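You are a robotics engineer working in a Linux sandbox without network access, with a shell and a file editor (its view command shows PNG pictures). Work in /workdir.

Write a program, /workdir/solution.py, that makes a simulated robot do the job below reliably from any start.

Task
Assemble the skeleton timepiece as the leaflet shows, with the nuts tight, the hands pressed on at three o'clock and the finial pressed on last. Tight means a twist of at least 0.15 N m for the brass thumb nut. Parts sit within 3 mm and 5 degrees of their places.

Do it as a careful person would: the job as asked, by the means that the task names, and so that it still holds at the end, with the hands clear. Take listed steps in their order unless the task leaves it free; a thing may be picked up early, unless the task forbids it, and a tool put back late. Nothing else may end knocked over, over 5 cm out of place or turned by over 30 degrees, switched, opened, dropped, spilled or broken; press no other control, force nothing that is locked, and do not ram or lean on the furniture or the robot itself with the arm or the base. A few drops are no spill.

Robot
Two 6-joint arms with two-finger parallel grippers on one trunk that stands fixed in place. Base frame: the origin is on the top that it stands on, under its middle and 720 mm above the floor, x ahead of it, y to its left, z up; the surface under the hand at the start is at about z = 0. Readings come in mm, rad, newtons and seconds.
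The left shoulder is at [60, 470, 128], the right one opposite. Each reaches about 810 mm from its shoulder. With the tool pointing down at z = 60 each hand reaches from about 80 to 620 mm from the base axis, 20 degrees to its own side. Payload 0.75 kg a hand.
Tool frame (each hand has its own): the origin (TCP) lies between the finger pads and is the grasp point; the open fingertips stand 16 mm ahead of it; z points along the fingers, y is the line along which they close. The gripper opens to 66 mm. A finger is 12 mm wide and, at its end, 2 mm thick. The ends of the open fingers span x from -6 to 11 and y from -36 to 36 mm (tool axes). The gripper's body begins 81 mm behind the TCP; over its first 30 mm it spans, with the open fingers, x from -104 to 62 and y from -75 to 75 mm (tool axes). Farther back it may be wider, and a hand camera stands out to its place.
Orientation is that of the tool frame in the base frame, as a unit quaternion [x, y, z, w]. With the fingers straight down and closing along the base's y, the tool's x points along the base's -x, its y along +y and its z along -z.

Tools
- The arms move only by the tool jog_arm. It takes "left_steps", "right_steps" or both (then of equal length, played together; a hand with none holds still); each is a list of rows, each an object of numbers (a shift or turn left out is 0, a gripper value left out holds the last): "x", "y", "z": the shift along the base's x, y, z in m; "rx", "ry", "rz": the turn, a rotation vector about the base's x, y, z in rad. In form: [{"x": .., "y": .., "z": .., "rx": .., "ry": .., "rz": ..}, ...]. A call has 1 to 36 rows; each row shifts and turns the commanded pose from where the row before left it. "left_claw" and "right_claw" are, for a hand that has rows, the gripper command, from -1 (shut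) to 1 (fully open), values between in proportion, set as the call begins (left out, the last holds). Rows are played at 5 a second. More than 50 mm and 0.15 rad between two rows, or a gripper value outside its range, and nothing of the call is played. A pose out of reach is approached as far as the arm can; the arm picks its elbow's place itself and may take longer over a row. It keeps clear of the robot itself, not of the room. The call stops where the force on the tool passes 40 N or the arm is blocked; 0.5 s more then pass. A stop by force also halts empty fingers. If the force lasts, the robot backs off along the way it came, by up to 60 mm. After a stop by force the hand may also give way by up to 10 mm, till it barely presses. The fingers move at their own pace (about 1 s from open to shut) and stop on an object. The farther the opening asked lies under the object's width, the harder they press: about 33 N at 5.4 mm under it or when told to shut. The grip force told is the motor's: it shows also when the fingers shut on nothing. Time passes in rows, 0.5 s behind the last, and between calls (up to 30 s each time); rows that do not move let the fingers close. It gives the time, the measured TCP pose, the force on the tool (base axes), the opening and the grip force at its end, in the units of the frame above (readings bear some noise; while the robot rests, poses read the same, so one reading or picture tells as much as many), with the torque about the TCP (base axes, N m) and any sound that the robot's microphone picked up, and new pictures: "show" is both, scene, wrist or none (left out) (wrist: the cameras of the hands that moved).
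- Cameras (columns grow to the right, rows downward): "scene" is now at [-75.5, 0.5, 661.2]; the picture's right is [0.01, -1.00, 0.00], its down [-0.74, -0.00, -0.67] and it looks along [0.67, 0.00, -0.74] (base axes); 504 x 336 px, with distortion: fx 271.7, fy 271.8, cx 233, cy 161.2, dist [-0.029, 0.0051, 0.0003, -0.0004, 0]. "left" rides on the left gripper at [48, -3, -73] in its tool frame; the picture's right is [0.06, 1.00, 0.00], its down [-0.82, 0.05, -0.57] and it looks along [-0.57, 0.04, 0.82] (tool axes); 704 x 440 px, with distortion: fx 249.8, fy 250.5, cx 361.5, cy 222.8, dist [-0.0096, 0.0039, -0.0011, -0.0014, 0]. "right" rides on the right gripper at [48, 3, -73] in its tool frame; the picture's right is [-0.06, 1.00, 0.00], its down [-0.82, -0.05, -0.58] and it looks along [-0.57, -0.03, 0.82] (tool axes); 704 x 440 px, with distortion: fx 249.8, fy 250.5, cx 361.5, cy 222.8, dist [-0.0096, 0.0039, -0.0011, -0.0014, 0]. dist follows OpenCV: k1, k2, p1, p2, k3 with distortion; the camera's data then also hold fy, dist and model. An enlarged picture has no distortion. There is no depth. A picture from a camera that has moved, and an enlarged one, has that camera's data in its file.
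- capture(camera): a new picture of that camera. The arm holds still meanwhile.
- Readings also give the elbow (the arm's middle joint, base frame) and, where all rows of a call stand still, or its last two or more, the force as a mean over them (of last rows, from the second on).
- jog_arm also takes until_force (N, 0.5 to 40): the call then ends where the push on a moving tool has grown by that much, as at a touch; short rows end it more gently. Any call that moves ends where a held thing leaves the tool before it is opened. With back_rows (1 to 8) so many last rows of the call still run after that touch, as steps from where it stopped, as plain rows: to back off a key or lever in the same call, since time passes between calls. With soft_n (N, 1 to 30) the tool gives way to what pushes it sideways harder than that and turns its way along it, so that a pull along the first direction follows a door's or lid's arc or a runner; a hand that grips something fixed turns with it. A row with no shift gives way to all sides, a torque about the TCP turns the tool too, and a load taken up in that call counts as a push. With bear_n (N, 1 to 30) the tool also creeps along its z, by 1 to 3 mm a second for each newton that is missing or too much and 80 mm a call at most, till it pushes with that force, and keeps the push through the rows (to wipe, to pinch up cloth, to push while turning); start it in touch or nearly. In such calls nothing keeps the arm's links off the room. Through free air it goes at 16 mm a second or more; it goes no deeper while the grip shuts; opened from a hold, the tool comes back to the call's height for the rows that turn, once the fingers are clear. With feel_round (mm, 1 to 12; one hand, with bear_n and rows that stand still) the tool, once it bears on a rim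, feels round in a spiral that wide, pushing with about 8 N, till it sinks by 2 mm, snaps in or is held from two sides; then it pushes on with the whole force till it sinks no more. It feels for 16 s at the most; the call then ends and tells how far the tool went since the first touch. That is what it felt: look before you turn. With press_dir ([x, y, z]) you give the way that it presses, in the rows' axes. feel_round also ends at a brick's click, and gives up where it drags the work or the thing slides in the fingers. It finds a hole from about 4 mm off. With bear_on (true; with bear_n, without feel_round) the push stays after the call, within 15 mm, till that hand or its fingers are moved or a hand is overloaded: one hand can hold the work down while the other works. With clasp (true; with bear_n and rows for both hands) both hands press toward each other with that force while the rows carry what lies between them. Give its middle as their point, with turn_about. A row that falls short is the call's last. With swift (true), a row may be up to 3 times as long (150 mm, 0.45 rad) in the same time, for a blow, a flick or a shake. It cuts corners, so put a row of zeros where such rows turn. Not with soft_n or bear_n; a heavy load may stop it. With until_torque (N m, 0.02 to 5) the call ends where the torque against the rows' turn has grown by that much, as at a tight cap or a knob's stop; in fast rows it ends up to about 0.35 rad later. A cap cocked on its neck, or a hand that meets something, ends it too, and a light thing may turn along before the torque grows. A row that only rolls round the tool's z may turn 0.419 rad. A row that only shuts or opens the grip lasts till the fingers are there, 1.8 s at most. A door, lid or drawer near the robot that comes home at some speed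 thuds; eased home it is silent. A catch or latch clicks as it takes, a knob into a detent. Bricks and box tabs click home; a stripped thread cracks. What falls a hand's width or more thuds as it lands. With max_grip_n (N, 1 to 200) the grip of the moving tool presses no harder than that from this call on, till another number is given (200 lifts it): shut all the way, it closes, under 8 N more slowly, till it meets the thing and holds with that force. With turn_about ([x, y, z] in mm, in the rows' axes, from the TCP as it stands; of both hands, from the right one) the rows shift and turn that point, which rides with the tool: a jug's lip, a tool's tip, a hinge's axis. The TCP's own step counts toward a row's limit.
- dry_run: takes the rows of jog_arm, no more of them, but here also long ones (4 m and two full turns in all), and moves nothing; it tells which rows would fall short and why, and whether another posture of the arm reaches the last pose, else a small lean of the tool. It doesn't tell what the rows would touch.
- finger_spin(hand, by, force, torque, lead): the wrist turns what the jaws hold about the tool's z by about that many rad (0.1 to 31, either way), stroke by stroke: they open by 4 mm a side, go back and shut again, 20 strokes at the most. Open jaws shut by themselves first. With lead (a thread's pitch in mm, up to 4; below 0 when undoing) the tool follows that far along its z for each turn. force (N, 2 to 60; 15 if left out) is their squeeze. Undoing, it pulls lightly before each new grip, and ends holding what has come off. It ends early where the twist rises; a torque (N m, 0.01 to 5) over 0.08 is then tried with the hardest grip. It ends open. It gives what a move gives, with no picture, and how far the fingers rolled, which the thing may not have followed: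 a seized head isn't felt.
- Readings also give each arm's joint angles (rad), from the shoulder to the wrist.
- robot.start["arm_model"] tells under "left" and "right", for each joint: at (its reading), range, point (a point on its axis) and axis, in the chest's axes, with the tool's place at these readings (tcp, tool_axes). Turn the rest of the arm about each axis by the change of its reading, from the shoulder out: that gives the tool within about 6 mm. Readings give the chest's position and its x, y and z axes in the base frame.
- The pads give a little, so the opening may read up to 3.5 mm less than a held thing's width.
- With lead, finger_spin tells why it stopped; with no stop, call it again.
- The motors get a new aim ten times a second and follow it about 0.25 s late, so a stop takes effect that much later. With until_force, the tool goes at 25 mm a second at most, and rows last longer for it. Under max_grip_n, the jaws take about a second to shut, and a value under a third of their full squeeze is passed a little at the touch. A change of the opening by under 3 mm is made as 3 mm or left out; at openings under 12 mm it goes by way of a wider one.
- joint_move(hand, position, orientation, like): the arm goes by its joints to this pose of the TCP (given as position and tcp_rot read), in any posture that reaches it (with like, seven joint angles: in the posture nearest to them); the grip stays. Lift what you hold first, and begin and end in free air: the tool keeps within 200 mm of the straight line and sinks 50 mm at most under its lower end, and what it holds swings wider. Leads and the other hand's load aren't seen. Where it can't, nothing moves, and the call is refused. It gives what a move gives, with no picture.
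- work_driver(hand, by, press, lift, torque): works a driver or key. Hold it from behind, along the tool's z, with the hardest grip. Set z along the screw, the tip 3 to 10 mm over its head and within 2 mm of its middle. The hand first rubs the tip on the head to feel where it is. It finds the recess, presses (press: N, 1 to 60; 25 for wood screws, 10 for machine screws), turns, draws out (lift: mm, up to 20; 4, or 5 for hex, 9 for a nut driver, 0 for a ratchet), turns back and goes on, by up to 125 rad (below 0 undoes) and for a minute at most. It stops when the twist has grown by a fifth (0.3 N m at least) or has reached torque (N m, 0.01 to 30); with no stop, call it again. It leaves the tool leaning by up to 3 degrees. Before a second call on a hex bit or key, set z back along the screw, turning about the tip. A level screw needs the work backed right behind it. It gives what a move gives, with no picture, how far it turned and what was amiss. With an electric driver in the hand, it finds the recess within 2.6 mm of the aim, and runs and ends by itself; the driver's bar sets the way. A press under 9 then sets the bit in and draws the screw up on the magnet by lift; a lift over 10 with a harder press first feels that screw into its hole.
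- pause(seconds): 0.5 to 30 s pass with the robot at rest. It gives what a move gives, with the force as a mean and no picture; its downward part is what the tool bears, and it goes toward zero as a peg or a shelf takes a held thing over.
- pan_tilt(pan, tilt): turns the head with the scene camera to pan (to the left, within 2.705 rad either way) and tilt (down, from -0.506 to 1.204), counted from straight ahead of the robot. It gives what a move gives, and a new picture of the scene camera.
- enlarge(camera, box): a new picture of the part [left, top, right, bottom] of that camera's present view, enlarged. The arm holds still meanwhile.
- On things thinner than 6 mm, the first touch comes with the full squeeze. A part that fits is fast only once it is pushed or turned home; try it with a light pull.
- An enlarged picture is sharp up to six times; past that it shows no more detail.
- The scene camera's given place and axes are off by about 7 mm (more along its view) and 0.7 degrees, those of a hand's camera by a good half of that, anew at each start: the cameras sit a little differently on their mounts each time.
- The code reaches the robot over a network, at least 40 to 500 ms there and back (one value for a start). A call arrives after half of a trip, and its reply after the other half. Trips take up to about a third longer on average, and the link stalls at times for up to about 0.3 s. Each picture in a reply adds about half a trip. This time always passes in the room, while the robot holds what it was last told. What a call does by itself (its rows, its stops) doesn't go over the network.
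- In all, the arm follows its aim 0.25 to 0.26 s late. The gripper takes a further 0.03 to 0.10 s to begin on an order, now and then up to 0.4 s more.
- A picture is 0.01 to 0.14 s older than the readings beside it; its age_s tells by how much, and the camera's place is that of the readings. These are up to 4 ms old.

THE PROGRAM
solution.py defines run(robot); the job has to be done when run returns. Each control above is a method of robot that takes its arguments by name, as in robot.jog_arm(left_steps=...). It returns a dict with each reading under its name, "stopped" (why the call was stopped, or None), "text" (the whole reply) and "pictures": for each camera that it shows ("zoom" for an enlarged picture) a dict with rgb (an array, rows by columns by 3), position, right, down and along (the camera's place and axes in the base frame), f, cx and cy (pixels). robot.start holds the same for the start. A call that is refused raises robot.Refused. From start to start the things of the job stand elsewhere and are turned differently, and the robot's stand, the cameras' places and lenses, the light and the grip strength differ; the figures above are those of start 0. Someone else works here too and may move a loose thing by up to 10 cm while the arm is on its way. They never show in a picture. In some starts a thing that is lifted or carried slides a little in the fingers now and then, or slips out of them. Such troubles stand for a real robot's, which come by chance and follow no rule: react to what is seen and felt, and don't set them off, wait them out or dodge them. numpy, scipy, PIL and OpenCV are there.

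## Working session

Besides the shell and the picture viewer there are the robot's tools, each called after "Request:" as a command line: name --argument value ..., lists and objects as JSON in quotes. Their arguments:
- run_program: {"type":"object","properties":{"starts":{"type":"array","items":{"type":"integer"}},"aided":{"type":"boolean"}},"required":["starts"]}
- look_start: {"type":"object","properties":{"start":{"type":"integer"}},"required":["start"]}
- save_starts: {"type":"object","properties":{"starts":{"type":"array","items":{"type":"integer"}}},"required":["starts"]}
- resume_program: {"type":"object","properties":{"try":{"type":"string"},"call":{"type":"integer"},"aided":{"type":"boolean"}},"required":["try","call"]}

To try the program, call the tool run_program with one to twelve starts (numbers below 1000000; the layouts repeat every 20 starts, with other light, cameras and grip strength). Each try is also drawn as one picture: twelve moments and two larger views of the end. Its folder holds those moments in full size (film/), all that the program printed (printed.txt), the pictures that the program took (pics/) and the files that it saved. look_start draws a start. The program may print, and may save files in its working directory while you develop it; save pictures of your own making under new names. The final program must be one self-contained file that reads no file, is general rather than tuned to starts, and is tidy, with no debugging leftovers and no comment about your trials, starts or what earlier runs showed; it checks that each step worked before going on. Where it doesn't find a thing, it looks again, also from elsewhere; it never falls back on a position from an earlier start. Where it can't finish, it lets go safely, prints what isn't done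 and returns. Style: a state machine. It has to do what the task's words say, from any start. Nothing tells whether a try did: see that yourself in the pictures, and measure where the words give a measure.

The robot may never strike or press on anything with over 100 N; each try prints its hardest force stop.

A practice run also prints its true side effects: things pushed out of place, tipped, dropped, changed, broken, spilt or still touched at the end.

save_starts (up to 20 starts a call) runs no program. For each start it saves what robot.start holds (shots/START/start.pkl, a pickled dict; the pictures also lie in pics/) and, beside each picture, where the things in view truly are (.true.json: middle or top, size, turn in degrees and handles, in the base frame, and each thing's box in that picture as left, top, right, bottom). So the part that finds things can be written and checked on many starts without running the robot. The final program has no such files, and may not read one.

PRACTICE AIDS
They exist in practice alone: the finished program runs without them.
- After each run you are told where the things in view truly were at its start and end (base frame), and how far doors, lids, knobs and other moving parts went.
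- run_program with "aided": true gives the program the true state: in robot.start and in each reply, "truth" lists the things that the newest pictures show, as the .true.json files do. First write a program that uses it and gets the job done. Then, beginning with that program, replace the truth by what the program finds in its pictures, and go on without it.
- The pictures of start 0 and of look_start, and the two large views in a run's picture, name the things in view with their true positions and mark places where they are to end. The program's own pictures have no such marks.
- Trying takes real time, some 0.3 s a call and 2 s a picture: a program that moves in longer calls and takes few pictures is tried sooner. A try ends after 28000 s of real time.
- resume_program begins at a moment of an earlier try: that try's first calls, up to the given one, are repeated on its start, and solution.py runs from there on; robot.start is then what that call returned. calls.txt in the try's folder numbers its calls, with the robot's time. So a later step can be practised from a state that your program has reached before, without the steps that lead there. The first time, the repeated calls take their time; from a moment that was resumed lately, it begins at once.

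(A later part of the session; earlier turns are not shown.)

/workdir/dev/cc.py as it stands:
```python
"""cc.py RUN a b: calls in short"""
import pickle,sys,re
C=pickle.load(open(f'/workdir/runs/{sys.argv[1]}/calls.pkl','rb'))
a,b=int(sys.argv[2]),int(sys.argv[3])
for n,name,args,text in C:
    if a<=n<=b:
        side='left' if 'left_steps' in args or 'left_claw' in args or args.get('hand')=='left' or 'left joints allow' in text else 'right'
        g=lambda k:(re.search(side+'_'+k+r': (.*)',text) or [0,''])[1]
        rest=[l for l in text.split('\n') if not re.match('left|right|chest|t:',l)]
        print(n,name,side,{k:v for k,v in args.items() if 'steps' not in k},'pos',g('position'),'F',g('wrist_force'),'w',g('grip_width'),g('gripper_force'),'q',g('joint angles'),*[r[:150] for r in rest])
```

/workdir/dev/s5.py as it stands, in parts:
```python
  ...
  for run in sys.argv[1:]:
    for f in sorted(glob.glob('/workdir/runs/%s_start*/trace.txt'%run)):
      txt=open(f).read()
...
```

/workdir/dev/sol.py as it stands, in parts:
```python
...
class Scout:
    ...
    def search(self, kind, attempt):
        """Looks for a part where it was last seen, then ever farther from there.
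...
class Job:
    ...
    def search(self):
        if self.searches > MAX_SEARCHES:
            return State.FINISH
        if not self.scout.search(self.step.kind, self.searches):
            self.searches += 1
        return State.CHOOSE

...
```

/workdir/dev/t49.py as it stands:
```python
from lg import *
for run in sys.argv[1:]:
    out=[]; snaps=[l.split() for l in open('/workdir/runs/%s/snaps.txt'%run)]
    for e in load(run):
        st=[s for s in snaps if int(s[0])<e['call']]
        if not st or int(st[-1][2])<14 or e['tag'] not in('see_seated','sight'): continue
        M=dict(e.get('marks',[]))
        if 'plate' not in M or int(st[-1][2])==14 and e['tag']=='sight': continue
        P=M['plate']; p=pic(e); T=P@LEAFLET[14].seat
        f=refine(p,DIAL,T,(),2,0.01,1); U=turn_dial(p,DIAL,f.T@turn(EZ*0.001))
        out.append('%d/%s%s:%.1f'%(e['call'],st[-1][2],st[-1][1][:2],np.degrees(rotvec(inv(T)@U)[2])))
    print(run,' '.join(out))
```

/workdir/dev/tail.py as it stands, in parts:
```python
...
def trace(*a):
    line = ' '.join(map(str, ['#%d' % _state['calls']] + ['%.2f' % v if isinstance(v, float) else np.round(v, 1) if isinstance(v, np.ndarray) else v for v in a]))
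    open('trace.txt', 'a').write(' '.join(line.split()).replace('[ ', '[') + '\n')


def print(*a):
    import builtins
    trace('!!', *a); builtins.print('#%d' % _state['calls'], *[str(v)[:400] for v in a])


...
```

```bash
cd /workdir; cat src/f_arm.py; cat dev/tail.py | head -120
```

```text
# -------------------------------------------------------------------- arms

class Mishap(Exception):
    """A step went wrong in a way that can be tried again."""


JOINTS = [0, 1, 3, 4, 5, 6]
JERKS = np.array([1.5, 3, 5, 1, 1, 1.5]) / 1000
STIFFNESS = np.array([43, 265, 227, 10.4, 37, 10.4])
OPEN = 66
TIP = np.array([2.5, 0, 16])
PAD = TIP - 4 * EZ
HULL = np.array([TIP] + [(x, y, -81) for x in (-104, 62) for y in (-75, 0, 75)] + [(0, 0, -140), (0, 0, -200)])
HULL_ROOM = np.array([20] + [0] * 6 + [40, 40])


def tool_axes(bearing, lean):
    """The fingers point down, leaning out along a bearing; the camera is on the side behind that bearing."""
    return rot(EZ * bearing) @ rot(EY * (np.pi - lean))


def finger_section(back, opening, side):
    """The four corners of a finger, so far back from its tip (tool frame)."""
    near, far = 7.4 + 0.2 * back + 0.9 * max(back - 52, 0), -2.4 - 0.35 * back
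    inner, outer = opening / 2 + 0.1 * back, opening / 2 + 1.6 + 0.46 * back
    return np.array([[x, side * y, TIP[2] - back] for x in (near, far) for y in (inner, outer)])


def finger_edges(opening):
    lines = []
    for side in (-1, 1):
        tip, back = finger_section(0, opening, side), finger_section(30, opening, side)
        for A, B, n in (tip[1], back[1], 16), (tip[2], back[2], 14), (tip[0], tip[2], 10):
            lines.append((A + 0.06 * (B - A), A + 0.94 * (B - A), n))
    return [Lines(lines)]


class Arm:
    """One arm: its kinematics, its joints' friction, its gripper and its camera.

    Joint angles are those that the motors read; poses are true ones, as far as `errors`
    (six joint offsets, a small turn of the camera and a small shift of the hand) is known.
    """

    def __init__(self, robot, side):
        self.robot, self.side = robot, side
        start, model = robot.start, robot.start["arm_model"][side]
        points = np.array(model["point"])[JOINTS]
        upper = points[2] - points[1]
        self.shoulder = points[1] + start["chest position"]
        self.links = np.linalg.norm([upper, points[4] - points[2], model["tcp"] - points[4]], axis=1)
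        self.sign = np.sign(model["axis"][0][2])
        self.knee = np.arctan2(cross(model["axis"][1], EZ) @ upper, upper[2]) - model["at"][1]
        self.range = np.array(model["range"])[JOINTS]
        self.range[2, 0], self.range[3], self.range[4, 0] = self.knee + 0.25, (-1.9, 1.9), 0.2
        self.errors, self.snapped = np.zeros(12), False
        self.note(start)
        self.lose_aim()
        self.friction = np.array([6, 12.3, 9, 2, 2.5, 4.5]) / 1000
        self.told_mount = inv(self.forward(self.q)) @ self.told_camera(start["pictures"][side])
        self.mount = self.told_mount
        self.wide = Picture(start["pictures"][side], self.camera())
        self.mat = np.array([85.0, 120.0, 150.0])

    # Kinematics

    def forward(self, q):
        waist = rot(EZ * self.sign * q[0])
        upper, fore = waist @ rot(EY * (q[1] + self.knee)), waist @ rot(EY * (q[1] + q[2]))
        hand = fore @ rot(EZ * self.sign * q[3]) @ rot(EY * q[4]) @ rot(EZ * self.sign * q[5])
        return pose(self.shoulder + np.c_[upper[:, 2], fore[:, 2], hand[:, 2]] @ self.links, hand)

    def inverse(self, T):
        """Joint angles for a pose or an array of poses; out of reach, the arm is stretched."""
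        R, (a, b, c) = T[..., :3, :3], self.links
        x, y, z = np.moveaxis(T[..., :3, 3] - c * R[..., 2] - self.shoulder, -1, 0)
        waist = np.arctan2(y, x)
        bend = np.arccos(np.clip((x * x + y * y + z * z - a * a - b * b) / (2 * a * b), -1, 1))
        upper = np.arctan2(np.hypot(x, y), z) - np.arctan2(b * np.sin(bend), a + b * np.cos(bend))
        M = Rotation.from_euler("ZY", np.stack([waist, upper + bend], -1)).inv().as_matrix() @ R
        return np.stack([self.sign * waist, upper - self.knee, bend + self.knee,
                         self.sign * np.arctan2(M[..., 1, 2], M[..., 0, 2]), np.arccos(np.clip(M[..., 2, 2], -1, 1)),
                         self.sign * np.arctan2(M[..., 2, 1], -M[..., 2, 0])], -1)

    def joints(self, T):
        return self.inverse(T @ pose(-self.errors[9:])) - self.errors[:6]

    def leeway(self, T):
        """How far the joints are from their limits at a pose (negative: out of reach)."""
        q = self.joints(T)
        return np.minimum(q - self.range[:, 0], self.range[:, 1] - q).min(-1)

    def crowding(self, T):
        """By how many mm the hand comes too near the robot's trunk or the arm's own base, at a pose or an array of poses."""
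        X = placed(T, HULL)
        trunk, foot = np.hypot(X[..., 0], X[..., 1]) - HULL_ROOM, np.linalg.norm(X - self.shoulder * [1, 1, 0], axis=-1)
        palm = np.linalg.norm(T[..., :3, 3] - 40 * T[..., :3, 2] - self.shoulder * [1, 1, 0] - 40 * EZ, axis=-1)
        return np.maximum(np.maximum(95 - trunk, 160 - foot).max(-1), np.maximum(195 - palm, 0))

    def reachable(self, T):
        """The pose itself or, if that is out of reach, the nearest one with the hand leaning about its fingertips."""
        if self.leeway(T) > 0:
            return T
        tip = apply(T, TIP)
        across = unit(cross(EZ, tip - self.shoulder))
        poses = np.array([moved(T, np.r_[across * lean, 0, 0, 0], tip) for lean in sorted(np.arange(-0.7, 0.7, 0.02), key=abs)])
        able = self.leeway(poses) > 0
        if not able.any():
            raise Mishap("the way is out of reach")
        return poses[able.argmax()]

    def tool(self, q=None):
        return self.forward((self.q if q is None else q) + self.errors[:6]) @ pose(self.errors[9:])

    def camera(self, errors=None):
        errors = self.errors if errors is None else errors
        return self.forward(self.q + errors[:6]) @ moved(self.mount, errors[6:], TIP)

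    def bearing(self, point):
        return heading(point - self.shoulder)

    # Moving

    def ask(self, control, **arguments):
        try:
            reply = getattr(self.robot, control)(**arguments)
        except self.robot.Refused as refusal:
            raise Mishap(f"{control} was refused: {refusal}") from refusal
        self.snapped |= "snap" in (reply.get("heard") or "")
        return reply

    def note(self, reply):
        side = self.side
        self.q = self.inverse(pose(reply[side + "_position"], Rotation.from_quat(reply[side + "_tcp_rot"]).as_matrix()))
        self.opening = reply[side + "_grip_width"]
        self.force, self.torque = np.array(reply[side + "_wrist_force"]), np.array(reply[side + "_torque"])
        self.stopped, self.text = reply["stopped"], reply["text"]

    def command(self, aims, opening=None, **options):
        """Sends the motors' aim through these joint angles."""
        rows, before = [], self.forward(self.aim)
        for aim in aims:
            after = self.forward(aim)
            step = np.r_[(after[:3, 3] - before[:3, 3]) / 1000, rotvec(after[:3, :3] @ before[:3, :3].T)]
            n = int(max(np.linalg.norm(step[:3]) / 0.049, np.linalg.norm(step[3:]) / 0.149) / (3 if options.get("swift") else 1)) + 1
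            rows += [dict(zip(("x", "y", "z", "rx", "ry", "rz"), map(float, step / n)))] * n
            before = after
        if opening is not None:
            options[self.side + "_claw"] = float(np.clip(2 * opening / OPEN - 1, -1, 1))
        self.aim = aims[-1]
        for first in range(0, len(rows), 36):
            self.note(self.ask("jog_arm", **{self.side + "_steps": rows[first:first + 36]}, **options))
            if self.stopped or "out of reach" in self.text:
                self.lose_aim()
                raise Mishap(self.stopped or "the arm fell short of its way")

    def lose_aim(self):
        """After the robot has moved its aim by itself, takes it to be where the arm is."""
        self.aim, self.due, self.sure, self.way = self.q.copy(), self.q.copy(), False, np.zeros(6)

    def fix_aim(self):
        """In free air, sets the motors' aim to a known pose."""
        T = self.forward(self.aim)
        self.note(self.ask("joint_move", hand=self.side, position=T[:3, 3].tolist(), like=np.insert(self.aim, 2, 0).tolist(),
                           orientation=Rotation.from_matrix(T[:3, :3]).as_quat().tolist()))
        self.due, self.sure, self.way = self.q.copy(), True, np.zeros(6)

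    def play(self, q):
        """How far each joint trails its aim; the shoulder's friction grows with its load."""
        wrist = self.forward(q) @ pose(-self.links[2] * EZ)
        return self.friction * [1, 0.42 + np.hypot(*(wrist[:3, 3] - self.shoulder)[:2]) / 900, 1, 1, 1, 1]

    def follow(self, path, opening=None, touching=False, **options):
        """Moves the joints through a path. A joint that turns back is first led across its friction.

        A joint that stays still is relieved of its strain, so that it doesn't creep.
        The path begins where the joints are or, when `touching` something, where they would be without it.
        """
        aims, aim, q = [], self.aim, self.due if touching else self.q
        moving = np.abs(path - q).max(0) > 1e-9
        for goal in path:
            step = goal - q
            step[(np.abs(step) < 0.0007) & (step * self.way <= 0)] = 0
            way = moving * np.where(step == 0, self.way, np.sign(step))
            aim, q, self.way = aim + step + (way - self.way) * self.play(goal), q + step, way
            aims.append(aim)
        self.due = q
        self.command(aims, opening, **options)

    def line(self, start, end, pace=45):
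        """Joint angles along a straight move, `pace` mm or less to a row."""
        shift, twist = end[:3, 3] - start[:3, 3], rotvec(end[:3, :3] @ start[:3, :3].T)
        n = int(max(np.linalg.norm(shift) / pace, np.linalg.norm(twist) / 0.13)) + 1
        poses = [pose(start[:3, 3] + s * shift, rot(s * twist) @ start[:3, :3]) for s in np.arange(1, n + 1) / n]
        return [self.joints(self.reachable(T)) for T in poses]

    def arc(self, start, end):
        """Joint angles along an even move of all joints."""
        coarse = np.array([self.forward(q) for q in np.linspace(start, end, 9)])
        length = np.linalg.norm(np.diff(coarse[:, :3, 3], axis=0), axis=1).max() * 8
        twist = max(np.linalg.norm(rotvec(B[:3, :3] @ A[:3, :3].T)) for A, B in zip(coarse, coarse[1:])) * 8
        return list(np.linspace(start, end, int(max(length / 46, twist / 0.14)) + 2)[1:])

    def travel(self, T, opening=None):
        """Swings the arm to a pose, never lower on the way than a straight line would be."""
        if np.abs(self.aim - self.q).max() > 0.06:
            trace('!! aim lost', self.aim - self.q)  #dev
            self.lose_aim()
        if not self.sure:
            self.fix_aim()
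        path = self.arc(self.q, self.joints(self.reachable(T)))
        poses = np.array([self.tool(q) for q in path])
        poses[:, 2, 3] = np.maximum(poses[:, 2, 3], np.linspace(self.tool()[2, 3], T[2, 3], len(path) + 1)[1:])
        self.follow([high if leeway > 0 else q for q, high, leeway in zip(path, self.joints(poses), self.leeway(poses))], opening)

    def glide(self, T, pace=45, opening=None):
        self.follow(self.line(self.tool(), T, pace), opening)

    def steer(self, T, points, slack=1.0, gain=1.0):
        """A short move that brings some points of the tool to where pose T has them, in height within the slack.

        The big joints move in jerks, so they are left still where the others can make up for them.
        """
        def error(q):
            tool = self.tool(q)
            miss = (apply(tool, points) - apply(T, points)) / [0.2, 0.2, slack]
            return np.r_[miss.ravel(), rotvec(tool @ inv(T)) / [0.005, 0.005, 0.012]]

        T = self.reachable(T)
        goal = self.joints(T)
        J = np.stack([error(goal + 1e-4 * e) / 1e-4 for e in np.eye(6)], 1)
        risk, plans = ((J * JERKS) ** 2).sum(0), []
        for still in product((False, True), repeat=6):
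            still, miss = np.array(still), self.q - goal
            miss[~still] = np.linalg.lstsq(J[:, ~still], -J[:, still] @ miss[still], rcond=None)[0]
            plans.append(((error(goal + miss) ** 2).sum() + risk[~still].sum(), goal + miss))
        self.inch(self.q, self.q + gain * (min(plans, key=lambda plan: plan[0])[1] - self.q))

    def lowering(self, point):
        """The change of the joints that lowers a point of the tool by 1 mm: of the shoulder alone, which keeps it closely in line."""
        nudge = 1e-4 * np.eye(6)[1]
        return nudge / (apply(self.tool(), point) - apply(self.tool(self.q + nudge), point))[2]

    def sink(self, depth, point, touching=False):
        start = self.due if touching else self.q
        self.inch(start, start + depth * self.lowering(point), touching)

    def inch(self, start, end, touching=False):
        rows = int(np.linalg.norm((self.tool(start) - self.tool(end))[:3, 3]) / 5) + 2
        self.follow(list(np.linspace(start, end, rows)[1:]) + [end], touching=touching)

    def stir(self):
        """Circles the fingertips in a small, widening spiral."""
        s = np.linspace(0, 1, 19)[1:]
        shifts = np.zeros((len(s), 6))
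        shifts[:, 3:5] = (0.35 + 0.65 * s)[:, None] * np.c_[0.013 * np.sin(6 * np.pi * s), 0.0085 * np.cos(6 * np.pi * s)]
        self.command(list(self.aim + shifts) + [self.aim])

    def rub(self, size):
        """Takes the load off the hand and lets it grow again slowly, while the wrist rocks and sways.

        A part that bears on a post is thus drawn across the post's middle time and again.
        """
        s = np.linspace(0, 1, 33)
        shifts = np.outer(8 * s, self.lowering(PAD))
        shifts[:, 3:5] = size * np.c_[0.014 * np.sin(4 * np.pi * s), 0.017 * np.sin(14 * np.pi * s)]
        self.follow([self.q] * 2 + list(self.q + shifts) + [self.q + shifts[-1]], touching=True)

    def wiggle(self, radius, sway=0.0):
        """Works the whole hand twice round a small level circle, swaying it to and fro about the upright."""
        phases, T = np.linspace(0, 4 * np.pi, 17), self.tool(self.due)
        twists = [[0, 0, sway * np.sin(1.5 * a), radius * np.cos(a), radius * np.sin(a), 0] for a in phases] + [[0] * 6] * 2
        self.follow([self.joints(moved(T, np.array(twist, float), apply(T, PAD))) for twist in twists], touching=True)

    def push(self, force, point):
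        """Strains the joints so that a point of the tool presses straight down harder by so many newtons.

        It eases off at the end, so that nothing gives way between two calls, when no sound is told.
        """
        rates = np.array([apply(self.tool(self.q + 1e-4 * e) - self.tool(), point)[2] for e in np.eye(6)]) / 1e-4
        strain = -rates / 1000 / STIFFNESS
        self.due = self.due + force * strain
        self.command([self.aim + (force + extra) * strain for extra in (0, 3, 3, 3, 3, 3, 0)])

    def load(self):
        """How hard the tool bears down. The elbow's friction shows as a force that is mostly level, and is taken out."""
        return self.force[2] - 0.3 * self.force[:2] @ unit((self.tool()[:3, 3] - self.shoulder)[:2])

    def relax(self):
        """Takes the strain out of the joints, so that the hand stays put when it lets go."""
        self.follow([self.q, self.q], touching=True)

    def set_fingers(self, opening, **options):
        self.command([self.aim], opening, **options)

    def gauge_friction(self):
        """Rocks all joints to and fro, and takes their friction from how far they trail."""
        here, lags = self.aim, []
        for way in (1, -1, 1, -1):
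            self.command([here - way * 0.035] * 2 + [here - way * 0.02, here - way * 0.01, here, here])
            lags.append(way * (here - self.q))
        found = np.clip(np.mean(lags, axis=0) * self.friction / self.play(here), 0.001, 0.025)
        self.friction = self.friction + [0.75, 0.3, 0.35, 0.5, 0.3, 0.6] * (found - self.friction)
        self.way = -np.ones(6)
        trace('friction', self.friction * 1000)  #dev

    # Seeing

    @staticmethod
    def told_camera(data):
        return pose(data["position"], square_up(np.c_[data["right"], data["down"], data["along"]]))

    def picture(self, X=None, masked=True):
        """A new picture: the whole view, or an enlargement that takes in the points X."""
        if X is None:
            data = self.ask("capture", camera=self.side)["pictures"][self.side]
        else:
            data = self.ask("enlarge", camera=self.side, box=self.box(X))["pictures"]["zoom"]
        self.q = self.inverse(self.told_camera(data) @ inv(self.told_mount))
        picture = Picture(data, self.camera())
        if masked:
            self.mask_fingers(picture)
        if X is None:
            mat = mat_colour(picture)
            self.mat = self.mat if mat is None else mat
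        return picture

    def box(self, X):
        self.wide.camera, size = self.camera(), self.wide.size
        uv = np.clip(self.wide.project(X), 0, size)
        span = np.ceil(size * np.clip((np.ptp(uv, axis=0) / size).max(), 1 / 6, 1)).astype(int)
        corner = np.clip((uv.min(0) + uv.max(0) - span) / 2, 0, size - span).astype(int)
        return [int(v) for v in np.r_[corner, corner + span]]

    def mask_fingers(self, picture):
        for side in (-1, 1):
            for backs in (-0.6, 50), (50, 72):
                sections = np.vstack([finger_section(back, self.opening - 0.8, side) for back in backs])
                sections += [[0.7, 0, 0], [0.7, 1.2 * side, 0], [-0.7, 0, 0], [-0.7, 1.2 * side, 0]] * 2
                picture.block(apply(self.tool(), sections))

    def find_mount(self):
        """Finds where the camera truly sits, from the fingertips' outline at two openings."""
        views = []
        for opening in (24, OPEN):
            self.set_fingers(opening)
            span = TIP + [[x, y, 0] for x in (-28, 22) for y in (-self.opening / 2 - 22, self.opening / 2 + 22)]
            views.append((self.picture(apply(self.tool(), span), masked=False), self.opening))
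        tool, prior = self.tool(), stiffness(0.001, 8)
        toward = unit(apply(tool, TIP) - self.camera()[:3, 3])
        guesses = [pose(toward * depth) @ tool for depth in np.arange(-12, 12.1, 1.5)]
        fits = [seek_edges(picture, finger_edges(opening), guesses, TIP, prior, 12) for picture, opening in views]
        if min(fit.support for fit in fits) < 0.5:
            raise Mishap("the fingertips were not made out")
        weights = [fit.information[3:, 3:] for fit in fits]
        tip = np.linalg.solve(sum(weights), sum(w @ fit.pivot for w, fit in zip(weights, fits)))
        self.mount = pose(TIP - apply(inv(tool), tip)) @ self.mount

    def viewpoint(self, point, distance, bearing, lean, slant):
        """The tool's pose from which the camera sees a point at a slant to the fingers."""
        R = tool_axes(bearing, lean)
        return pose(point - R @ (self.mount[:3, 3] + distance * rot(-slant * EY) @ EZ), R)




# ======================================================= DEV TAIL (not part of the final program)
import pickle as _pk, sys as _sys, time as _time, traceback as _tb
np.set_printoptions(suppress=True, linewidth=170, precision=2)
_LOG, _CALLS = [], []
STOP, FRAGILE, _MINUTES = map(int, open('/workdir/dev/stop.txt').read().split())
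_NAMES = {'hour hand': 'short hour pointer', 'minute hand': 'long minute pointer', 'finial': 'brass finial'}
Job._defaults = dict(faults=[], plate_in_doubt=False, done=0, mishaps=0, searches=0, regrips=0, relays=0)
_state = dict(calls=0, truth=None, t=0, wall=_time.time())


class _Spy:
    def __init__(self, robot):
        self._r = robot; self.start = robot.start; self.Refused = robot.Refused

    def __getattr__(self, name):
        f = getattr(self._r, name)

        def call(**kw):
            if _time.time() - _state['wall'] > 60 * _MINUTES: raise TimeoutError('dev time limit')
            r = f(**kw); _state['calls'] += 1; _state['t'] = r.get('t', _state['t'])
            if r.get('truth'): _state['truth'] = r['truth']
            if r.get('stopped'): trace('!! stopped', name, r['stopped'][:150])
            _state['last'] = r
            if name not in ('enlarge', 'capture'): _CALLS.append((_state['calls'], name, {k: v for k, v in kw.items() if 'steps' not in k}, r.get('text', '')))
            odd = [l for l in r.get('text', '').splitlines() if any(w in l.lower() for w in ('sound', 'click', 'snap', 'thud', 'crack', 'heard'))]
            if odd: trace('sound', odd, {k: v for k, v in r.items() if 'sound' in k or 'heard' in k})
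            return r
        return call


_picture = Arm.picture


def trace(*a):
    line = ' '.join(map(str, ['#%d' % _state['calls']] + ['%.2f' % v if isinstance(v, float) else np.round(v, 1) if isinstance(v, np.ndarray) else v for v in a]))
    open('trace.txt', 'a').write(' '.join(line.split()).replace('[ ', '[') + '\n')


def print(*a):
    import builtins
    trace('!!', *a); builtins.print('#%d' % _state['calls'], *[str(v)[:400] for v in a])


def _tr(name, near=None):
    T = [t for t in _state['truth'] or [] if t['name'] == name and (near is None or np.hypot(*(np.array(t['centre']) - near)[:2]) < 25)]
    return [(t['centre'], t['yaw'], t['tilt']) for t in T]


def mark(*items):
    """Notes shapes to draw on the newest logged picture."""
    _LOG[-1].setdefault('marks', []).extend((k.name, T.copy()) for k, T in items)


def _flush():
    import os
    k = _state.setdefault('file', 0)
    with open('log%02d.pkl' % k, 'ab') as f: _pk.dump(_LOG, f)
    if os.path.getsize('log%02d.pkl' % k) > 30e6: _state['file'] += 1
    _LOG.clear()


def _logged(self, X=None, masked=True):
    p = _picture(self, X, masked); d = dict(list(_state['last']['pictures'].values())[0])
    d['rgb'] = cv2.imencode('.jpg', d['rgb'], [cv2.IMWRITE_JPEG_QUALITY, 97, cv2.IMWRITE_JPEG_SAMPLING_FACTOR, cv2.IMWRITE_JPEG_SAMPLING_FACTOR_444])[1]; _flush()
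    _LOG.append(dict(tag=_sys._getframe(1).f_code.co_name, call=_state['calls'], side=self.side, data=d, camera=p.camera, wide=X is None, q=self.q.copy(), aim=self.aim.copy(),
                     tool=self.tool(), opening=self.opening, mat=self.mat, mount=self.mount, errors=self.errors.copy(), blocked=cv2.imencode('.png', p.blocked)[1], truth=_state['last'].get('truth'), X=X))
    return p


Arm.picture = _logged
_run = run
_BYNAME = {k.name: k for k in KINDS + [BRIDGE, PLATE]}


def _dump(o):
    """Plain-data copy of the job (classes by name), so that it pickles whatever the module is called."""
    memo = {}
    def go(o):
        if id(o) in memo: return memo[id(o)]
        if isinstance(o, Enum): return ('__E', o.name)
        if isinstance(o, Kind): return ('__K', o.name)
        if isinstance(o, Step): return ('__S', LEAFLET.index(o))
        if isinstance(o, (list, tuple)): return type(o)(go(v) for v in o)
        if isinstance(o, dict): return {go(k): go(v) for k, v in o.items()}
        if type(o).__name__ in globals() and hasattr(o, '__dict__') and globals()[type(o).__name__] is type(o):
            d = memo[id(o)] = {'__class': type(o).__name__}
            d.update({k: go(v) for k, v in o.__dict__.items() if k not in ('robot', 'tone', 'slopes')})
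            return d
        return o
    return go(o)


def _undump(o, robot):
    memo = {}
    def go(o):
        if id(o) in memo: return memo[id(o)]
        if isinstance(o, tuple) and len(o) == 2 and isinstance(o[0], str) and o[0] == '__E': return State[o[1]]
        if isinstance(o, tuple) and len(o) == 2 and isinstance(o[0], str) and o[0] in ('__K', '__S'): return _BYNAME[o[1]] if o[0] == '__K' else LEAFLET[o[1]]
        if isinstance(o, (list, tuple)): return type(o)(go(v) for v in o)
        if isinstance(o, dict) and '__class' in o:
            x = memo[id(o)] = object.__new__(globals()[o['__class']])
            x.__dict__.update({k: go(v) for k, v in o.items() if k != '__class'})
            if isinstance(x, Arm): x.robot = robot
            if isinstance(x, Picture): x.slopes = {}
            return x
        if isinstance(o, dict): return {go(k): go(v) for k, v in o.items()}
        return o
    return go(o)


def _snap(job, tag=''):
    import gzip
    with gzip.open('snap_%d.pkl' % _state['calls'], 'wb', 1) as f: _pk.dump(_dump(job), f)


def _resume(robot, run, call):
    import gzip
    _state['calls'] = call
```

```bash
cd /workdir/dev; python t49.py 047_start124 047_start133 047_start121; ls ../runs/047_start124 ../runs/047_start124/film; tail -5 ../runs/047_start124/calls.txt | cut -c1-300; cat v2.py
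```

```text
047_start124 1011/14al:0.1 1030/15al:0.1 1032/15al:0.1 1034/15al:0.1 1036/15al:0.6 1038/15al:0.1 1040/15al:0.1 1042/15al:0.1 1044/15pr:0.1 1045/15pr:0.1 1047/15pr:0.1 1048/15pr:0.6 1050/15pr:0.6 1055/15pr:0.1 1165/16al:0.6 1167/16al:0.1 1169/16al:0.1 1171/16al:0.1 1173/16al:0.1 1175/16al:0.1 1177/16al:0.1 1179/16al:0.1 1181/16pr:0.1 1182/16pr:0.1 1184/16pr:0.1 1185/16pr:0.1 1187/16pr:0.6 1192/16pr:0.1 1208/17al:0.6 1210/17al:0.1 1212/17al:0.1 1214/17al:0.1 1216/17al:0.1 1218/17al:0.1 1220/17al:0.1 1222/17al:0.1 1224/17al:0.1 1226/17pr:0.1 1235/17pr:0.1 1237/17pr:0.1 1241/17pr:-1.4
047_start133 1115/14al:-0.4 1150/15al:-0.4 1152/15al:-0.4 1154/15al:-0.4 1156/15al:-0.4 1158/15al:-0.4 1160/15al:-0.4 1162/15al:-0.4 1164/15al:-0.4 1166/15pr:-0.4 1167/15pr:-0.4 1169/15pr:-0.4 1170/15pr:-0.4 1172/15pr:-0.4 1175/15pr:-0.4 1178/15pr:0.1 1181/15pr:0.1 1184/15pr:0.1 1193/15pr:0.1 1211/16al:0.1 1213/16al:0.1 1215/16al:0.1 1217/16al:0.1 1219/16al:0.1 1221/16al:0.1 1223/16al:0.1 1225/16al:0.1 1227/16pr:0.1 1228/16pr:0.1 1230/16pr:0.1 1231/16pr:0.1 1233/16pr:0.1 1236/16pr:0.1 1240/16pr:0.1 1241/16pr:0.1 1243/16pr:0.1 1244/16pr:0.1 1246/16pr:0.1 1247/16pr:0.1 1251/16pr:0.1 1264/17al:-0.4 1266/17al:0.1 1268/17al:-0.4 1270/17al:0.1 1272/17al:0.1 1274/17al:0.1 1276/17al:-0.4 1278/17pr:0.1 1280/17pr:0.1 1283/17pr:0.1 1291/17pr:-0.9 1296/17pr:41.6
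047_start121 1030/14al:0.6 1045/15al:0.6 1047/15al:0.6 1049/15al:0.6 1051/15al:0.6 1053/15al:0.6 1055/15al:0.6 1057/15al:0.6 1059/15pr:-0.4 1060/15pr:0.1 1062/15pr:-2.4 1063/15pr:-2.4 1072/15pr:0.6 1085/16al:0.1 1087/16al:0.6 1089/16al:0.6 1091/16al:0.6 1093/16al:0.6 1095/16al:0.6 1097/16al:0.6 1099/16al:0.6 1101/16pr:0.6 1102/16pr:0.6 1104/16pr:0.6 1105/16pr:0.6 1112/16pr:0.6 1161/17al:0.6 1163/17al:-5.4 1165/17al:-1.9 1167/17al:0.6 1169/17al:-16.9 1171/17al:0.6 1173/17al:-16.4 1175/17al:-18.9 1177/17al:-17.4 1179/17al:-18.0 1181/17al:0.6 1183/17pr:0.6 1187/17pr:-29.4
../runs/047_start124:
calls.pkl
calls.txt
film
film.png
log00.pkl
log01.pkl
pics
printed.txt
snap_1012.pkl
snap_1027.pkl
snap_1042.pkl
snap_1056.pkl
snap_1102.pkl
snap_1111.pkl
snap_1115.pkl
snap_1124.pkl
snap_1128.pkl
snap_1150.pkl
snap_1162.pkl
snap_1179.pkl
snap_1193.pkl
snap_1205.pkl
snap_1224.pkl
snap_1242.pkl
snap_139.pkl
snap_153.pkl
snap_181.pkl
snap_191.pkl
snap_207.pkl
snap_218.pkl
snap_236.pkl
snap_248.pkl
snap_274.pkl
snap_289.pkl
snap_311.pkl
snap_333.pkl
snap_344.pkl
snap_360.pkl
snap_372.pkl
snap_392.pkl
snap_403.pkl
snap_419.pkl
snap_441.pkl
snap_453.pkl
snap_473.pkl
snap_484.pkl
snap_506.pkl
snap_517.pkl
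snap_553.pkl
snap_563.pkl
snap_582.pkl
snap_678.pkl
snap_691.pkl
snap_716.pkl
snap_813.pkl
snap_821.pkl
snap_825.pkl
snap_835.pkl
snap_866.pkl
snap_980.pkl
snap_990.pkl
snaps.txt
solution.py
trace.txt

../runs/047_start124/film:
00_0s.png
01_53s.png
02_102s.png
03_172s.png
04_281s.png
05_440s.png
06_612s.png
07_797s.png
08_982s.png
09_1219s.png
10_1506s.png
11_1858s.png
1244 1851.4 s jog_arm
1245 1852.9 s jog_arm
1246 1853.8 s jog_arm
1247 1854.8 s joint_move
1248 1857.8 s jog_arm
"""v2.py RUN first last [cols width]: logged pictures between two call numbers, with their marks"""
from lg import *
B={k.name:k for k in KINDS+[BRIDGE,PLATE]}
L=load(sys.argv[1]); a,b=int(sys.argv[2]),int(sys.argv[3]); ims=[]
for e in L:
    if a<=e['call']<=b:
        M=e.get('marks',[]); p=pic(e); im=p.rgb[:,:,::-1].copy()
        if max(im.shape)<900: im=cv2.resize(im,None,fx=1,fy=1)
        for k,(n,T) in enumerate(M):
            for u in Outline(p,PLATE_MARKS if n=='plate' else B[n].solids,T,[(B[m].solids,U) for m,U in M if m!=n]).uv: cv2.circle(im,tuple(np.round(u*4).astype(int)),4,[(255,0,255),(0,255,0),(0,0,255)][k%3],-1,cv2.LINE_AA,2)
        cv2.putText(im,'%d %s'%(e['call'],e['tag']),(3,22),0,.8,(0,255,255),2); ims.append(im)
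cols=int(sys.argv[4]) if len(sys.argv)>4 else 3
sheet(ims,cols,int(sys.argv[5]) if len(sys.argv)>5 else 1900//cols)
```

```bash
cd /workdir/dev; python v2.py 047_start124 1226 1248 2 700; cp ../view/m.png ../view/m124.png; python v2.py 047_start133 1283 1303 2 700; cp ../view/m.png ../view/m133.png; python cc.py 047_start124 1233 1248 | cut -c1-330
```

```text
1233 jog_arm right {} pos [390.7, -14.6, 140.6] F [10.8, 16.0, 15.7] w 11.5 31.7 q [0.925, 0.504, 0.0, 1.18, 0.054, 1.114, -0.096] head pan, tilt: [-0.093, 0.939]
1234 jog_arm right {} pos [390.3, -15.4, 139.9] F [6.6, 12.0, 15.5] w 11.5 31.7 q [0.925, 0.504, 0.0, 1.182, 0.056, 1.115, -0.096] head pan, tilt: [-0.093, 0.939]
1236 jog_arm right {} pos [388.6, -15.9, 133.4] F [-1.4, -1.3, 13.4] w 11.0 31.7 q [0.949, 0.572, 0.0, 1.068, -0.012, 1.255, -0.059] head pan, tilt: [-0.093, 0.939] heard: snap
1238 jog_arm right {} pos [384.6, -22.9, 116.6] F [4.5, 7.7, 4.1] w 0.0 25.4 q [0.948, 0.592, 0.0, 1.082, -0.016, 1.279, -0.054] head pan, tilt: [-0.093, 0.939] stopped in row 1 (right hand): the held thing left the tool; the commanded pose is now the measured one
1239 jog_arm right {'max_grip_n': 200, 'right_claw': -0.36363636363636365} pos [376.9, -17.4, 116.4] F [-1.2, 2.3, -0.2] w 20.6 0.1 q [0.963, 0.592, 0.0, 1.084, -0.01, 1.278, -0.054] head pan, tilt: [-0.093, 0.939]
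1240 jog_arm right {} pos [383.9, -22.4, 141.2] F [-2.7, -3.0, -4.6] w 21.0 0.0 q [0.949, 0.59, 0.0, 1.005, -0.012, 1.363, -0.059] head pan, tilt: [-0.093, 0.939]
1242 jog_arm right {} pos [384.2, -22.2, 168.7] F [-9.2, -12.4, -4.5] w 21.0 0.0 q [0.949, 0.588, 0.0, 0.915, -0.012, 1.449, -0.065] head pan, tilt: [-0.093, 0.939]
1243 jog_arm left {'left_claw': 1.0} pos [278.7, 401.6, 267.4] F [1.0, -0.3, 0.7] w 65.6 0.0 q [0.305, -0.447, 0.0, 1.876, -0.002, 1.672, 0.023] head pan, tilt: [-0.093, 0.939]
1244 jog_arm left {} pos [279.4, 401.3, 266.6] F [-3.0, 1.7, -3.5] w 65.6 0.1 q [0.305, -0.443, 0.0, 1.874, -0.002, 1.672, 0.023] head pan, tilt: [-0.093, 0.939]
1245 jog_arm right {'right_claw': 1.0} pos [386.0, -20.1, 168.7] F [-0.2, 0.9, 1.6] w 65.6 0.0 q [0.949, 0.599, 0.0, 0.897, -0.014, 1.454, -0.065] head pan, tilt: [-0.093, 0.939]
1246 jog_arm right {} pos [386.0, -20.1, 168.6] F [0.6, 0.9, 1.2] w 65.6 0.1 q [0.949, 0.599, 0.0, 0.897, -0.014, 1.454, -0.065] head pan, tilt: [-0.093, 0.939]
1247 joint_move right {'hand': 'right', 'position': [385.08634599079153, -21.306540207424632, 166.86726627215396], 'like': [0.9484173396868304, 0.5976141606382407, 0.0, 0.9042069094153293, -0.01288393737158634, 1.4548097563015085, -0.06669911882474668], 'orientation': [-0.48409000877019603, 0.8701076816641653, 0.0335817208278365
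1248 jog_arm right {} pos [279.6, -393.3, 262.9] F [4.8, 1.9, 3.6] w 65.6 0.0 q [0.304, -0.429, 0.0, 1.878, 0.038, 1.667, -0.038] head pan, tilt: [-0.093, 0.939]Traceback (most recent call last):
  File "/workdir/dev/v2.py", line 10, in <module>
    for u in Outline(p,PLATE_MARKS if n=='plate' else B[n].solids,T,[(B[m].solids,U) for m,U in M if m!=n]).uv: cv2.circle(im,tuple(np.round(u*4).astype(int)),4,[(255,0,255),(0,255,0),(0,0,255)][k%3],-1,cv2.LINE_AA,2)
                       ^^^^^^^^^^^
NameError: name 'PLATE_MARKS' is not defined. Did you mean: 'PLATE_POSTS'?
Traceback (most recent call last):
  File "/workdir/dev/v2.py", line 10, in <module>
    for u in Outline(p,PLATE_MARKS if n=='plate' else B[n].solids,T,[(B[m].solids,U) for m,U in M if m!=n]).uv: cv2.circle(im,tuple(np.round(u*4).astype(int)),4,[(255,0,255),(0,255,0),(0,0,255)][k%3],-1,cv2.LINE_AA,2)
                       ^^^^^^^^^^^
NameError: name 'PLATE_MARKS' is not defined. Did you mean: 'PLATE_POSTS'?
```

View /workdir/view/m124.png

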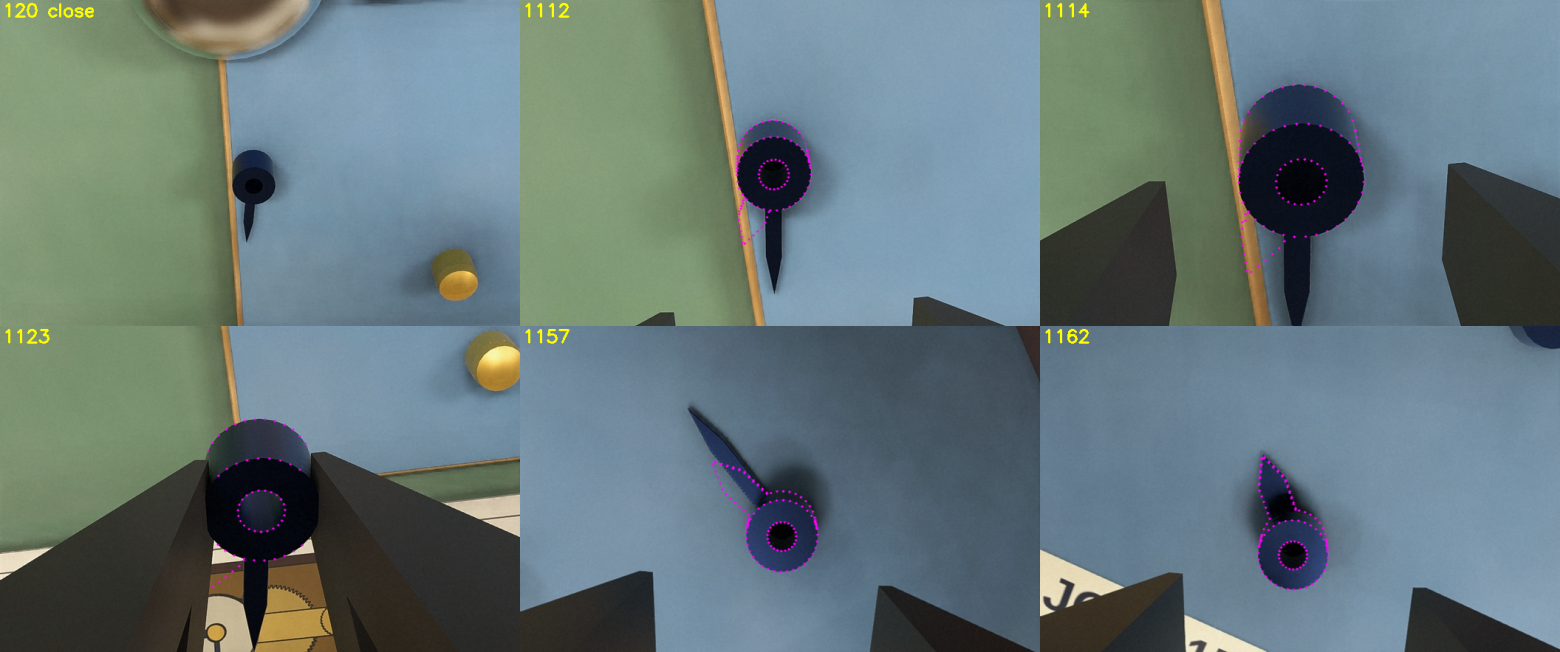

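View /workdir/view/m133.png

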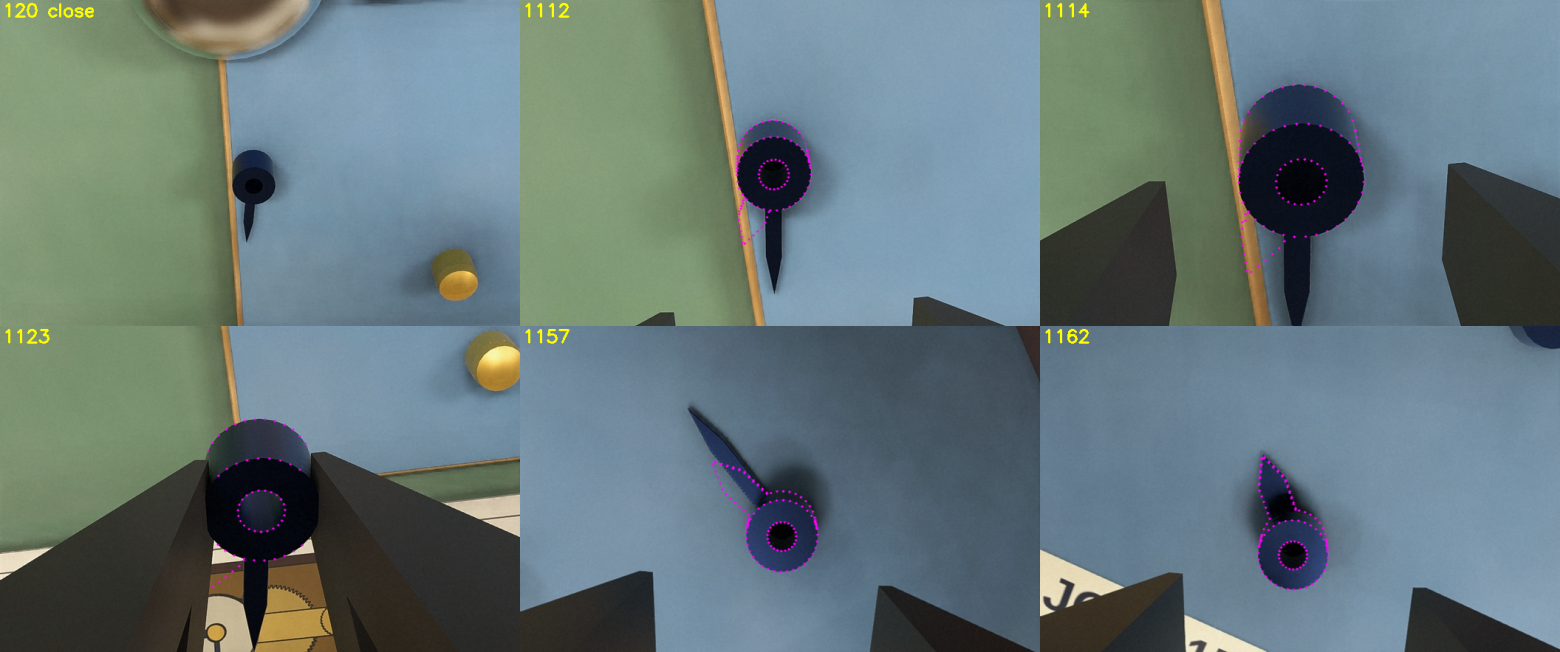

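```bash
cd /workdir/dev; sed -i "s/PLATE_MARKS if n=='plate' else B\[n\].solids/B[n].solids/" v2.py; python v2.py 047_start124 1226 1248 4 480; cp ../view/m.png ../view/m124.png; python v2.py 047_start133 1283 1303 4 480; python -c "
import cv2,numpy as np
a,b=cv2.imread('../view/m124.png'),cv2.imread('../view/m.png'); cv2.imwrite('../view/m2.png',np.vstack([a,b]))"; grep -c 'held thing left' ../runs/04[567]_start*/trace.txt | tr '\n' ' ' | sed 's/..\/runs\///g; s/\/trace.txt//g'
```

```text
045_start44:5 045_start54:0 045_start55:0 045_start58:0 045_start59:0 045_start72:0 045_start73:0 045_start77:0 046_start105:2 046_start107:0 046_start108:0 046_start109:0 046_start111:0 046_start112:2 046_start117:0 046_start118:0 047_start121:0 047_start124:1 047_start130:0 047_start132:0 047_start133:5 047_start135:4 047_start136:0 047_start138:0 
```

View /workdir/view/m2.png

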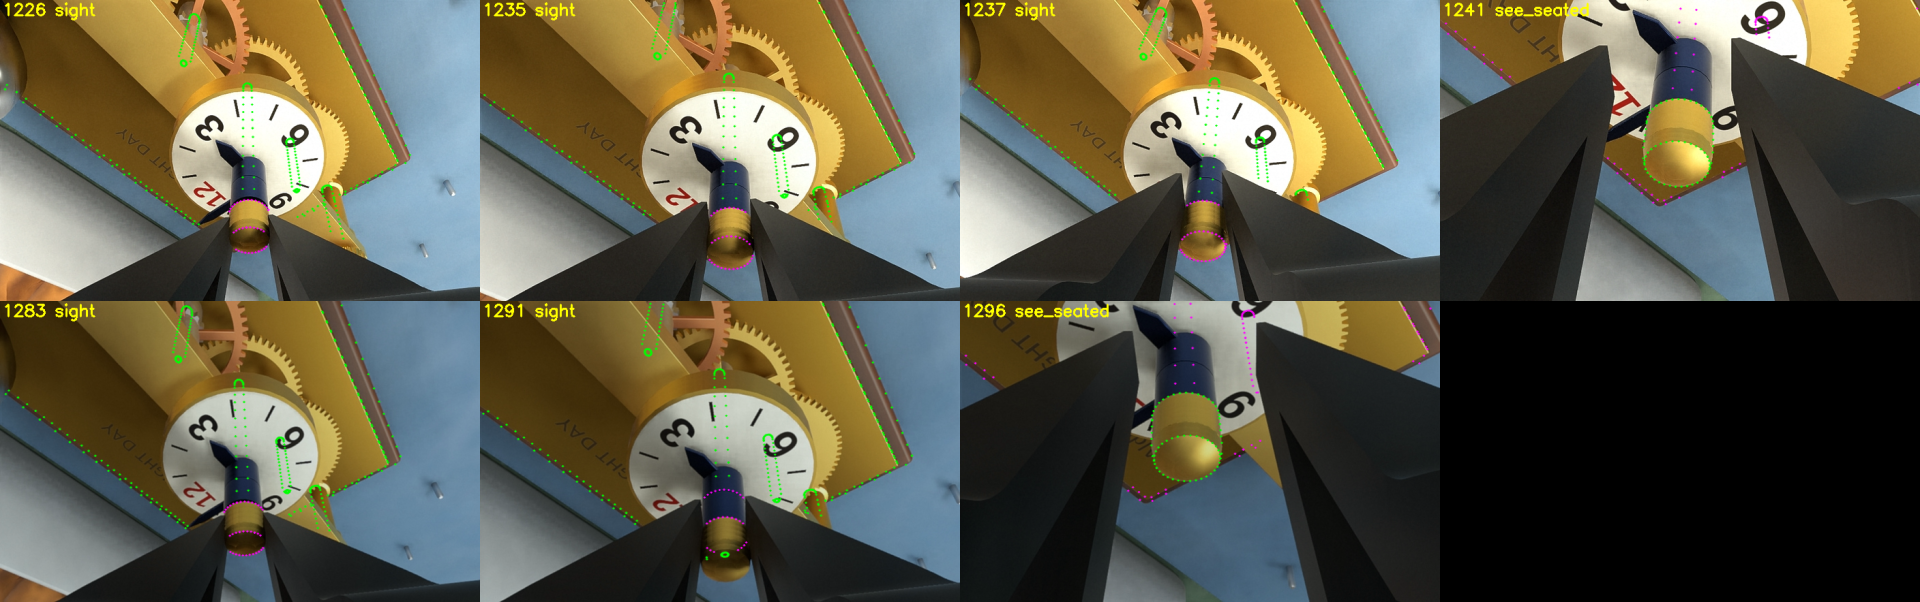

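```bash
cd /workdir; cat > /tmp/fin.py <<'E'
import glob,re,os,sys
name=sys.argv[1]
for f in sorted(glob.glob('/workdir/runs/04[2-9]_start*/trace.txt')):
    L=open(f).read().splitlines(); idx=[i for i,l in enumerate(L) if '== '+name in l]
    if not idx: continue
    out=[]
    for l in L[idx[-1]:]:
        if '==' in l and name not in l: break
        if m:=re.search(r'== .* pitch (\d+) h ([\d.]+)',l): out.append('p%s h%s'%m.groups())
        elif m:=re.search(r'push \d+ sunk ([-\d.]+) load ([-\d.]+)',l): out.append('%.0f/%.0f'%tuple(map(float,m.groups())))
        elif m:=re.search(r'stirred sunk ([-\d.]+) load ([-\d.]+)',l): out.append('s%.0f/%.0f'%tuple(map(float,m.groups())))
        elif 'snap' in l: out.append('SNAP')
        elif 'tamp' in l: out.append('TAMP')
        elif 'left the tool' in l: out.append('SLIP')
        elif 'hang' in l: out.append('hang')
        elif ' offset' in l and any('/' in o for o in out): out.append('o')
        elif m:=re.search(r'check [\d.]+ \[(.*?)\]',l): out.append('C'+m.group(1).split()[2])
    print(f.split('/')[-2][:3]+'_'+f.split('/')[-2][9:],' '.join(out))
E
python /tmp/fin.py finial
```

```text
042_20 p20 h8.00 SNAP C-2.3
042_23 p20 h8.00 -0/6 -0/6 -0/8 s-0/9 SNAP 1/8 C-2.
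042_25 p20 h8.00 0/-2 0/1 1/4 3/8 s3/8 7/10 s7/12 o o SLIP C0.1 TAMP 1/6 s1/6 2/6 s2/8 2/11 s2/11 2/14 s2/14 2/16
042_26 p20 h8.00 0/8 s0/6 SNAP 2/11 C-2.4
043_21 p10 h8.00 SNAP C0.7
043_22 p20 h8.00 SNAP 1/2 C-0.1
043_30 p20 h8.00 0/1 0/1 1/8 s1/7 3/9 s3/11 SNAP C1.1
043_36 p20 h8.00 0/6 SNAP 1/6 C-1.5
045_44 p20 h8.00 -0/-3 -0/3 0/5 0/6 3/9 s3/9 7/12 s8/11 o SLIP C2.2 TAMP 0/5 1/8 s1/10 1/12 s1/11 1/14 s1/15 2/17 SNAP s2/18 C0.1
045_54 p20 h8.00 0/0 SNAP 2/-1 C0.6
045_55 p30 h8.00 -0/7 s-0/6 0/7 s0/7 0/11 s0/11 SNAP 2/10 C1.5
045_58 0/8 s0/7 1/10 s0/9 SNAP 3/11 C0.
045_59 p20 h8.00 1/5 SNAP 2/6 C0.3
045_72 p30 h8.00 -0/-2 1/4 SNAP 3/4 C0.2
045_73 p20 h8.00 -0/2 -0/3 -0/3 SNAP 3/7 C0.8
045_77 p20 h8.00 -0/-1 -0/3 0/5 SNAP 3/7 C0.8
046_105 p20 h8.00 SNAP 2/3 C1.1
046_107 p20 h8.00 0/2 1/2 1/5 SNAP 1/8 C0.9
046_108 p20 h8.00 0/-1 0/-1 0/4 SNAP 4/9 C-0.3
046_109 p20 h8.00 0/3 SNAP 1/7 C0.8
046_111 p20 h7.25 hang hang 0/3 0/0 1/5 2/7 s2/8 SNAP 7/10 C1.
046_112 p30 h8.00 -0/-3 -0/-0 0/3 1/8 s2/8 SNAP 8/9 C0.3
046_117 p20 h8.00 0/-1 SNAP 1/3 C0.9
047_121 p10 h8.00 SNAP C0.3
047_124 p20 h8.00 0/-2 0/-2 1/5 1/5 4/9 s4/7 5/10 s5/11 o SNAP o SLIP C0.4
047_132 p0 h5.67 1/2 1/5 1/3 SNAP 2/6 C0.2
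047_133 p20 h8.00 hang 0/-0 0/0 2/5 3/7 s3/8 8/8 s8/10 o SLIP SNAP C0.9
047_135 p30 h8.00 -0/-1 0/3 0/6 s0/5 SNAP 2/6 C-0.5
047_136 p20 h8.00 0/8 s0/6 SNAP 1/9 C1.1
047_138 1/-5 1/-1 1/6 SNAP 3/5 C-0.1
```

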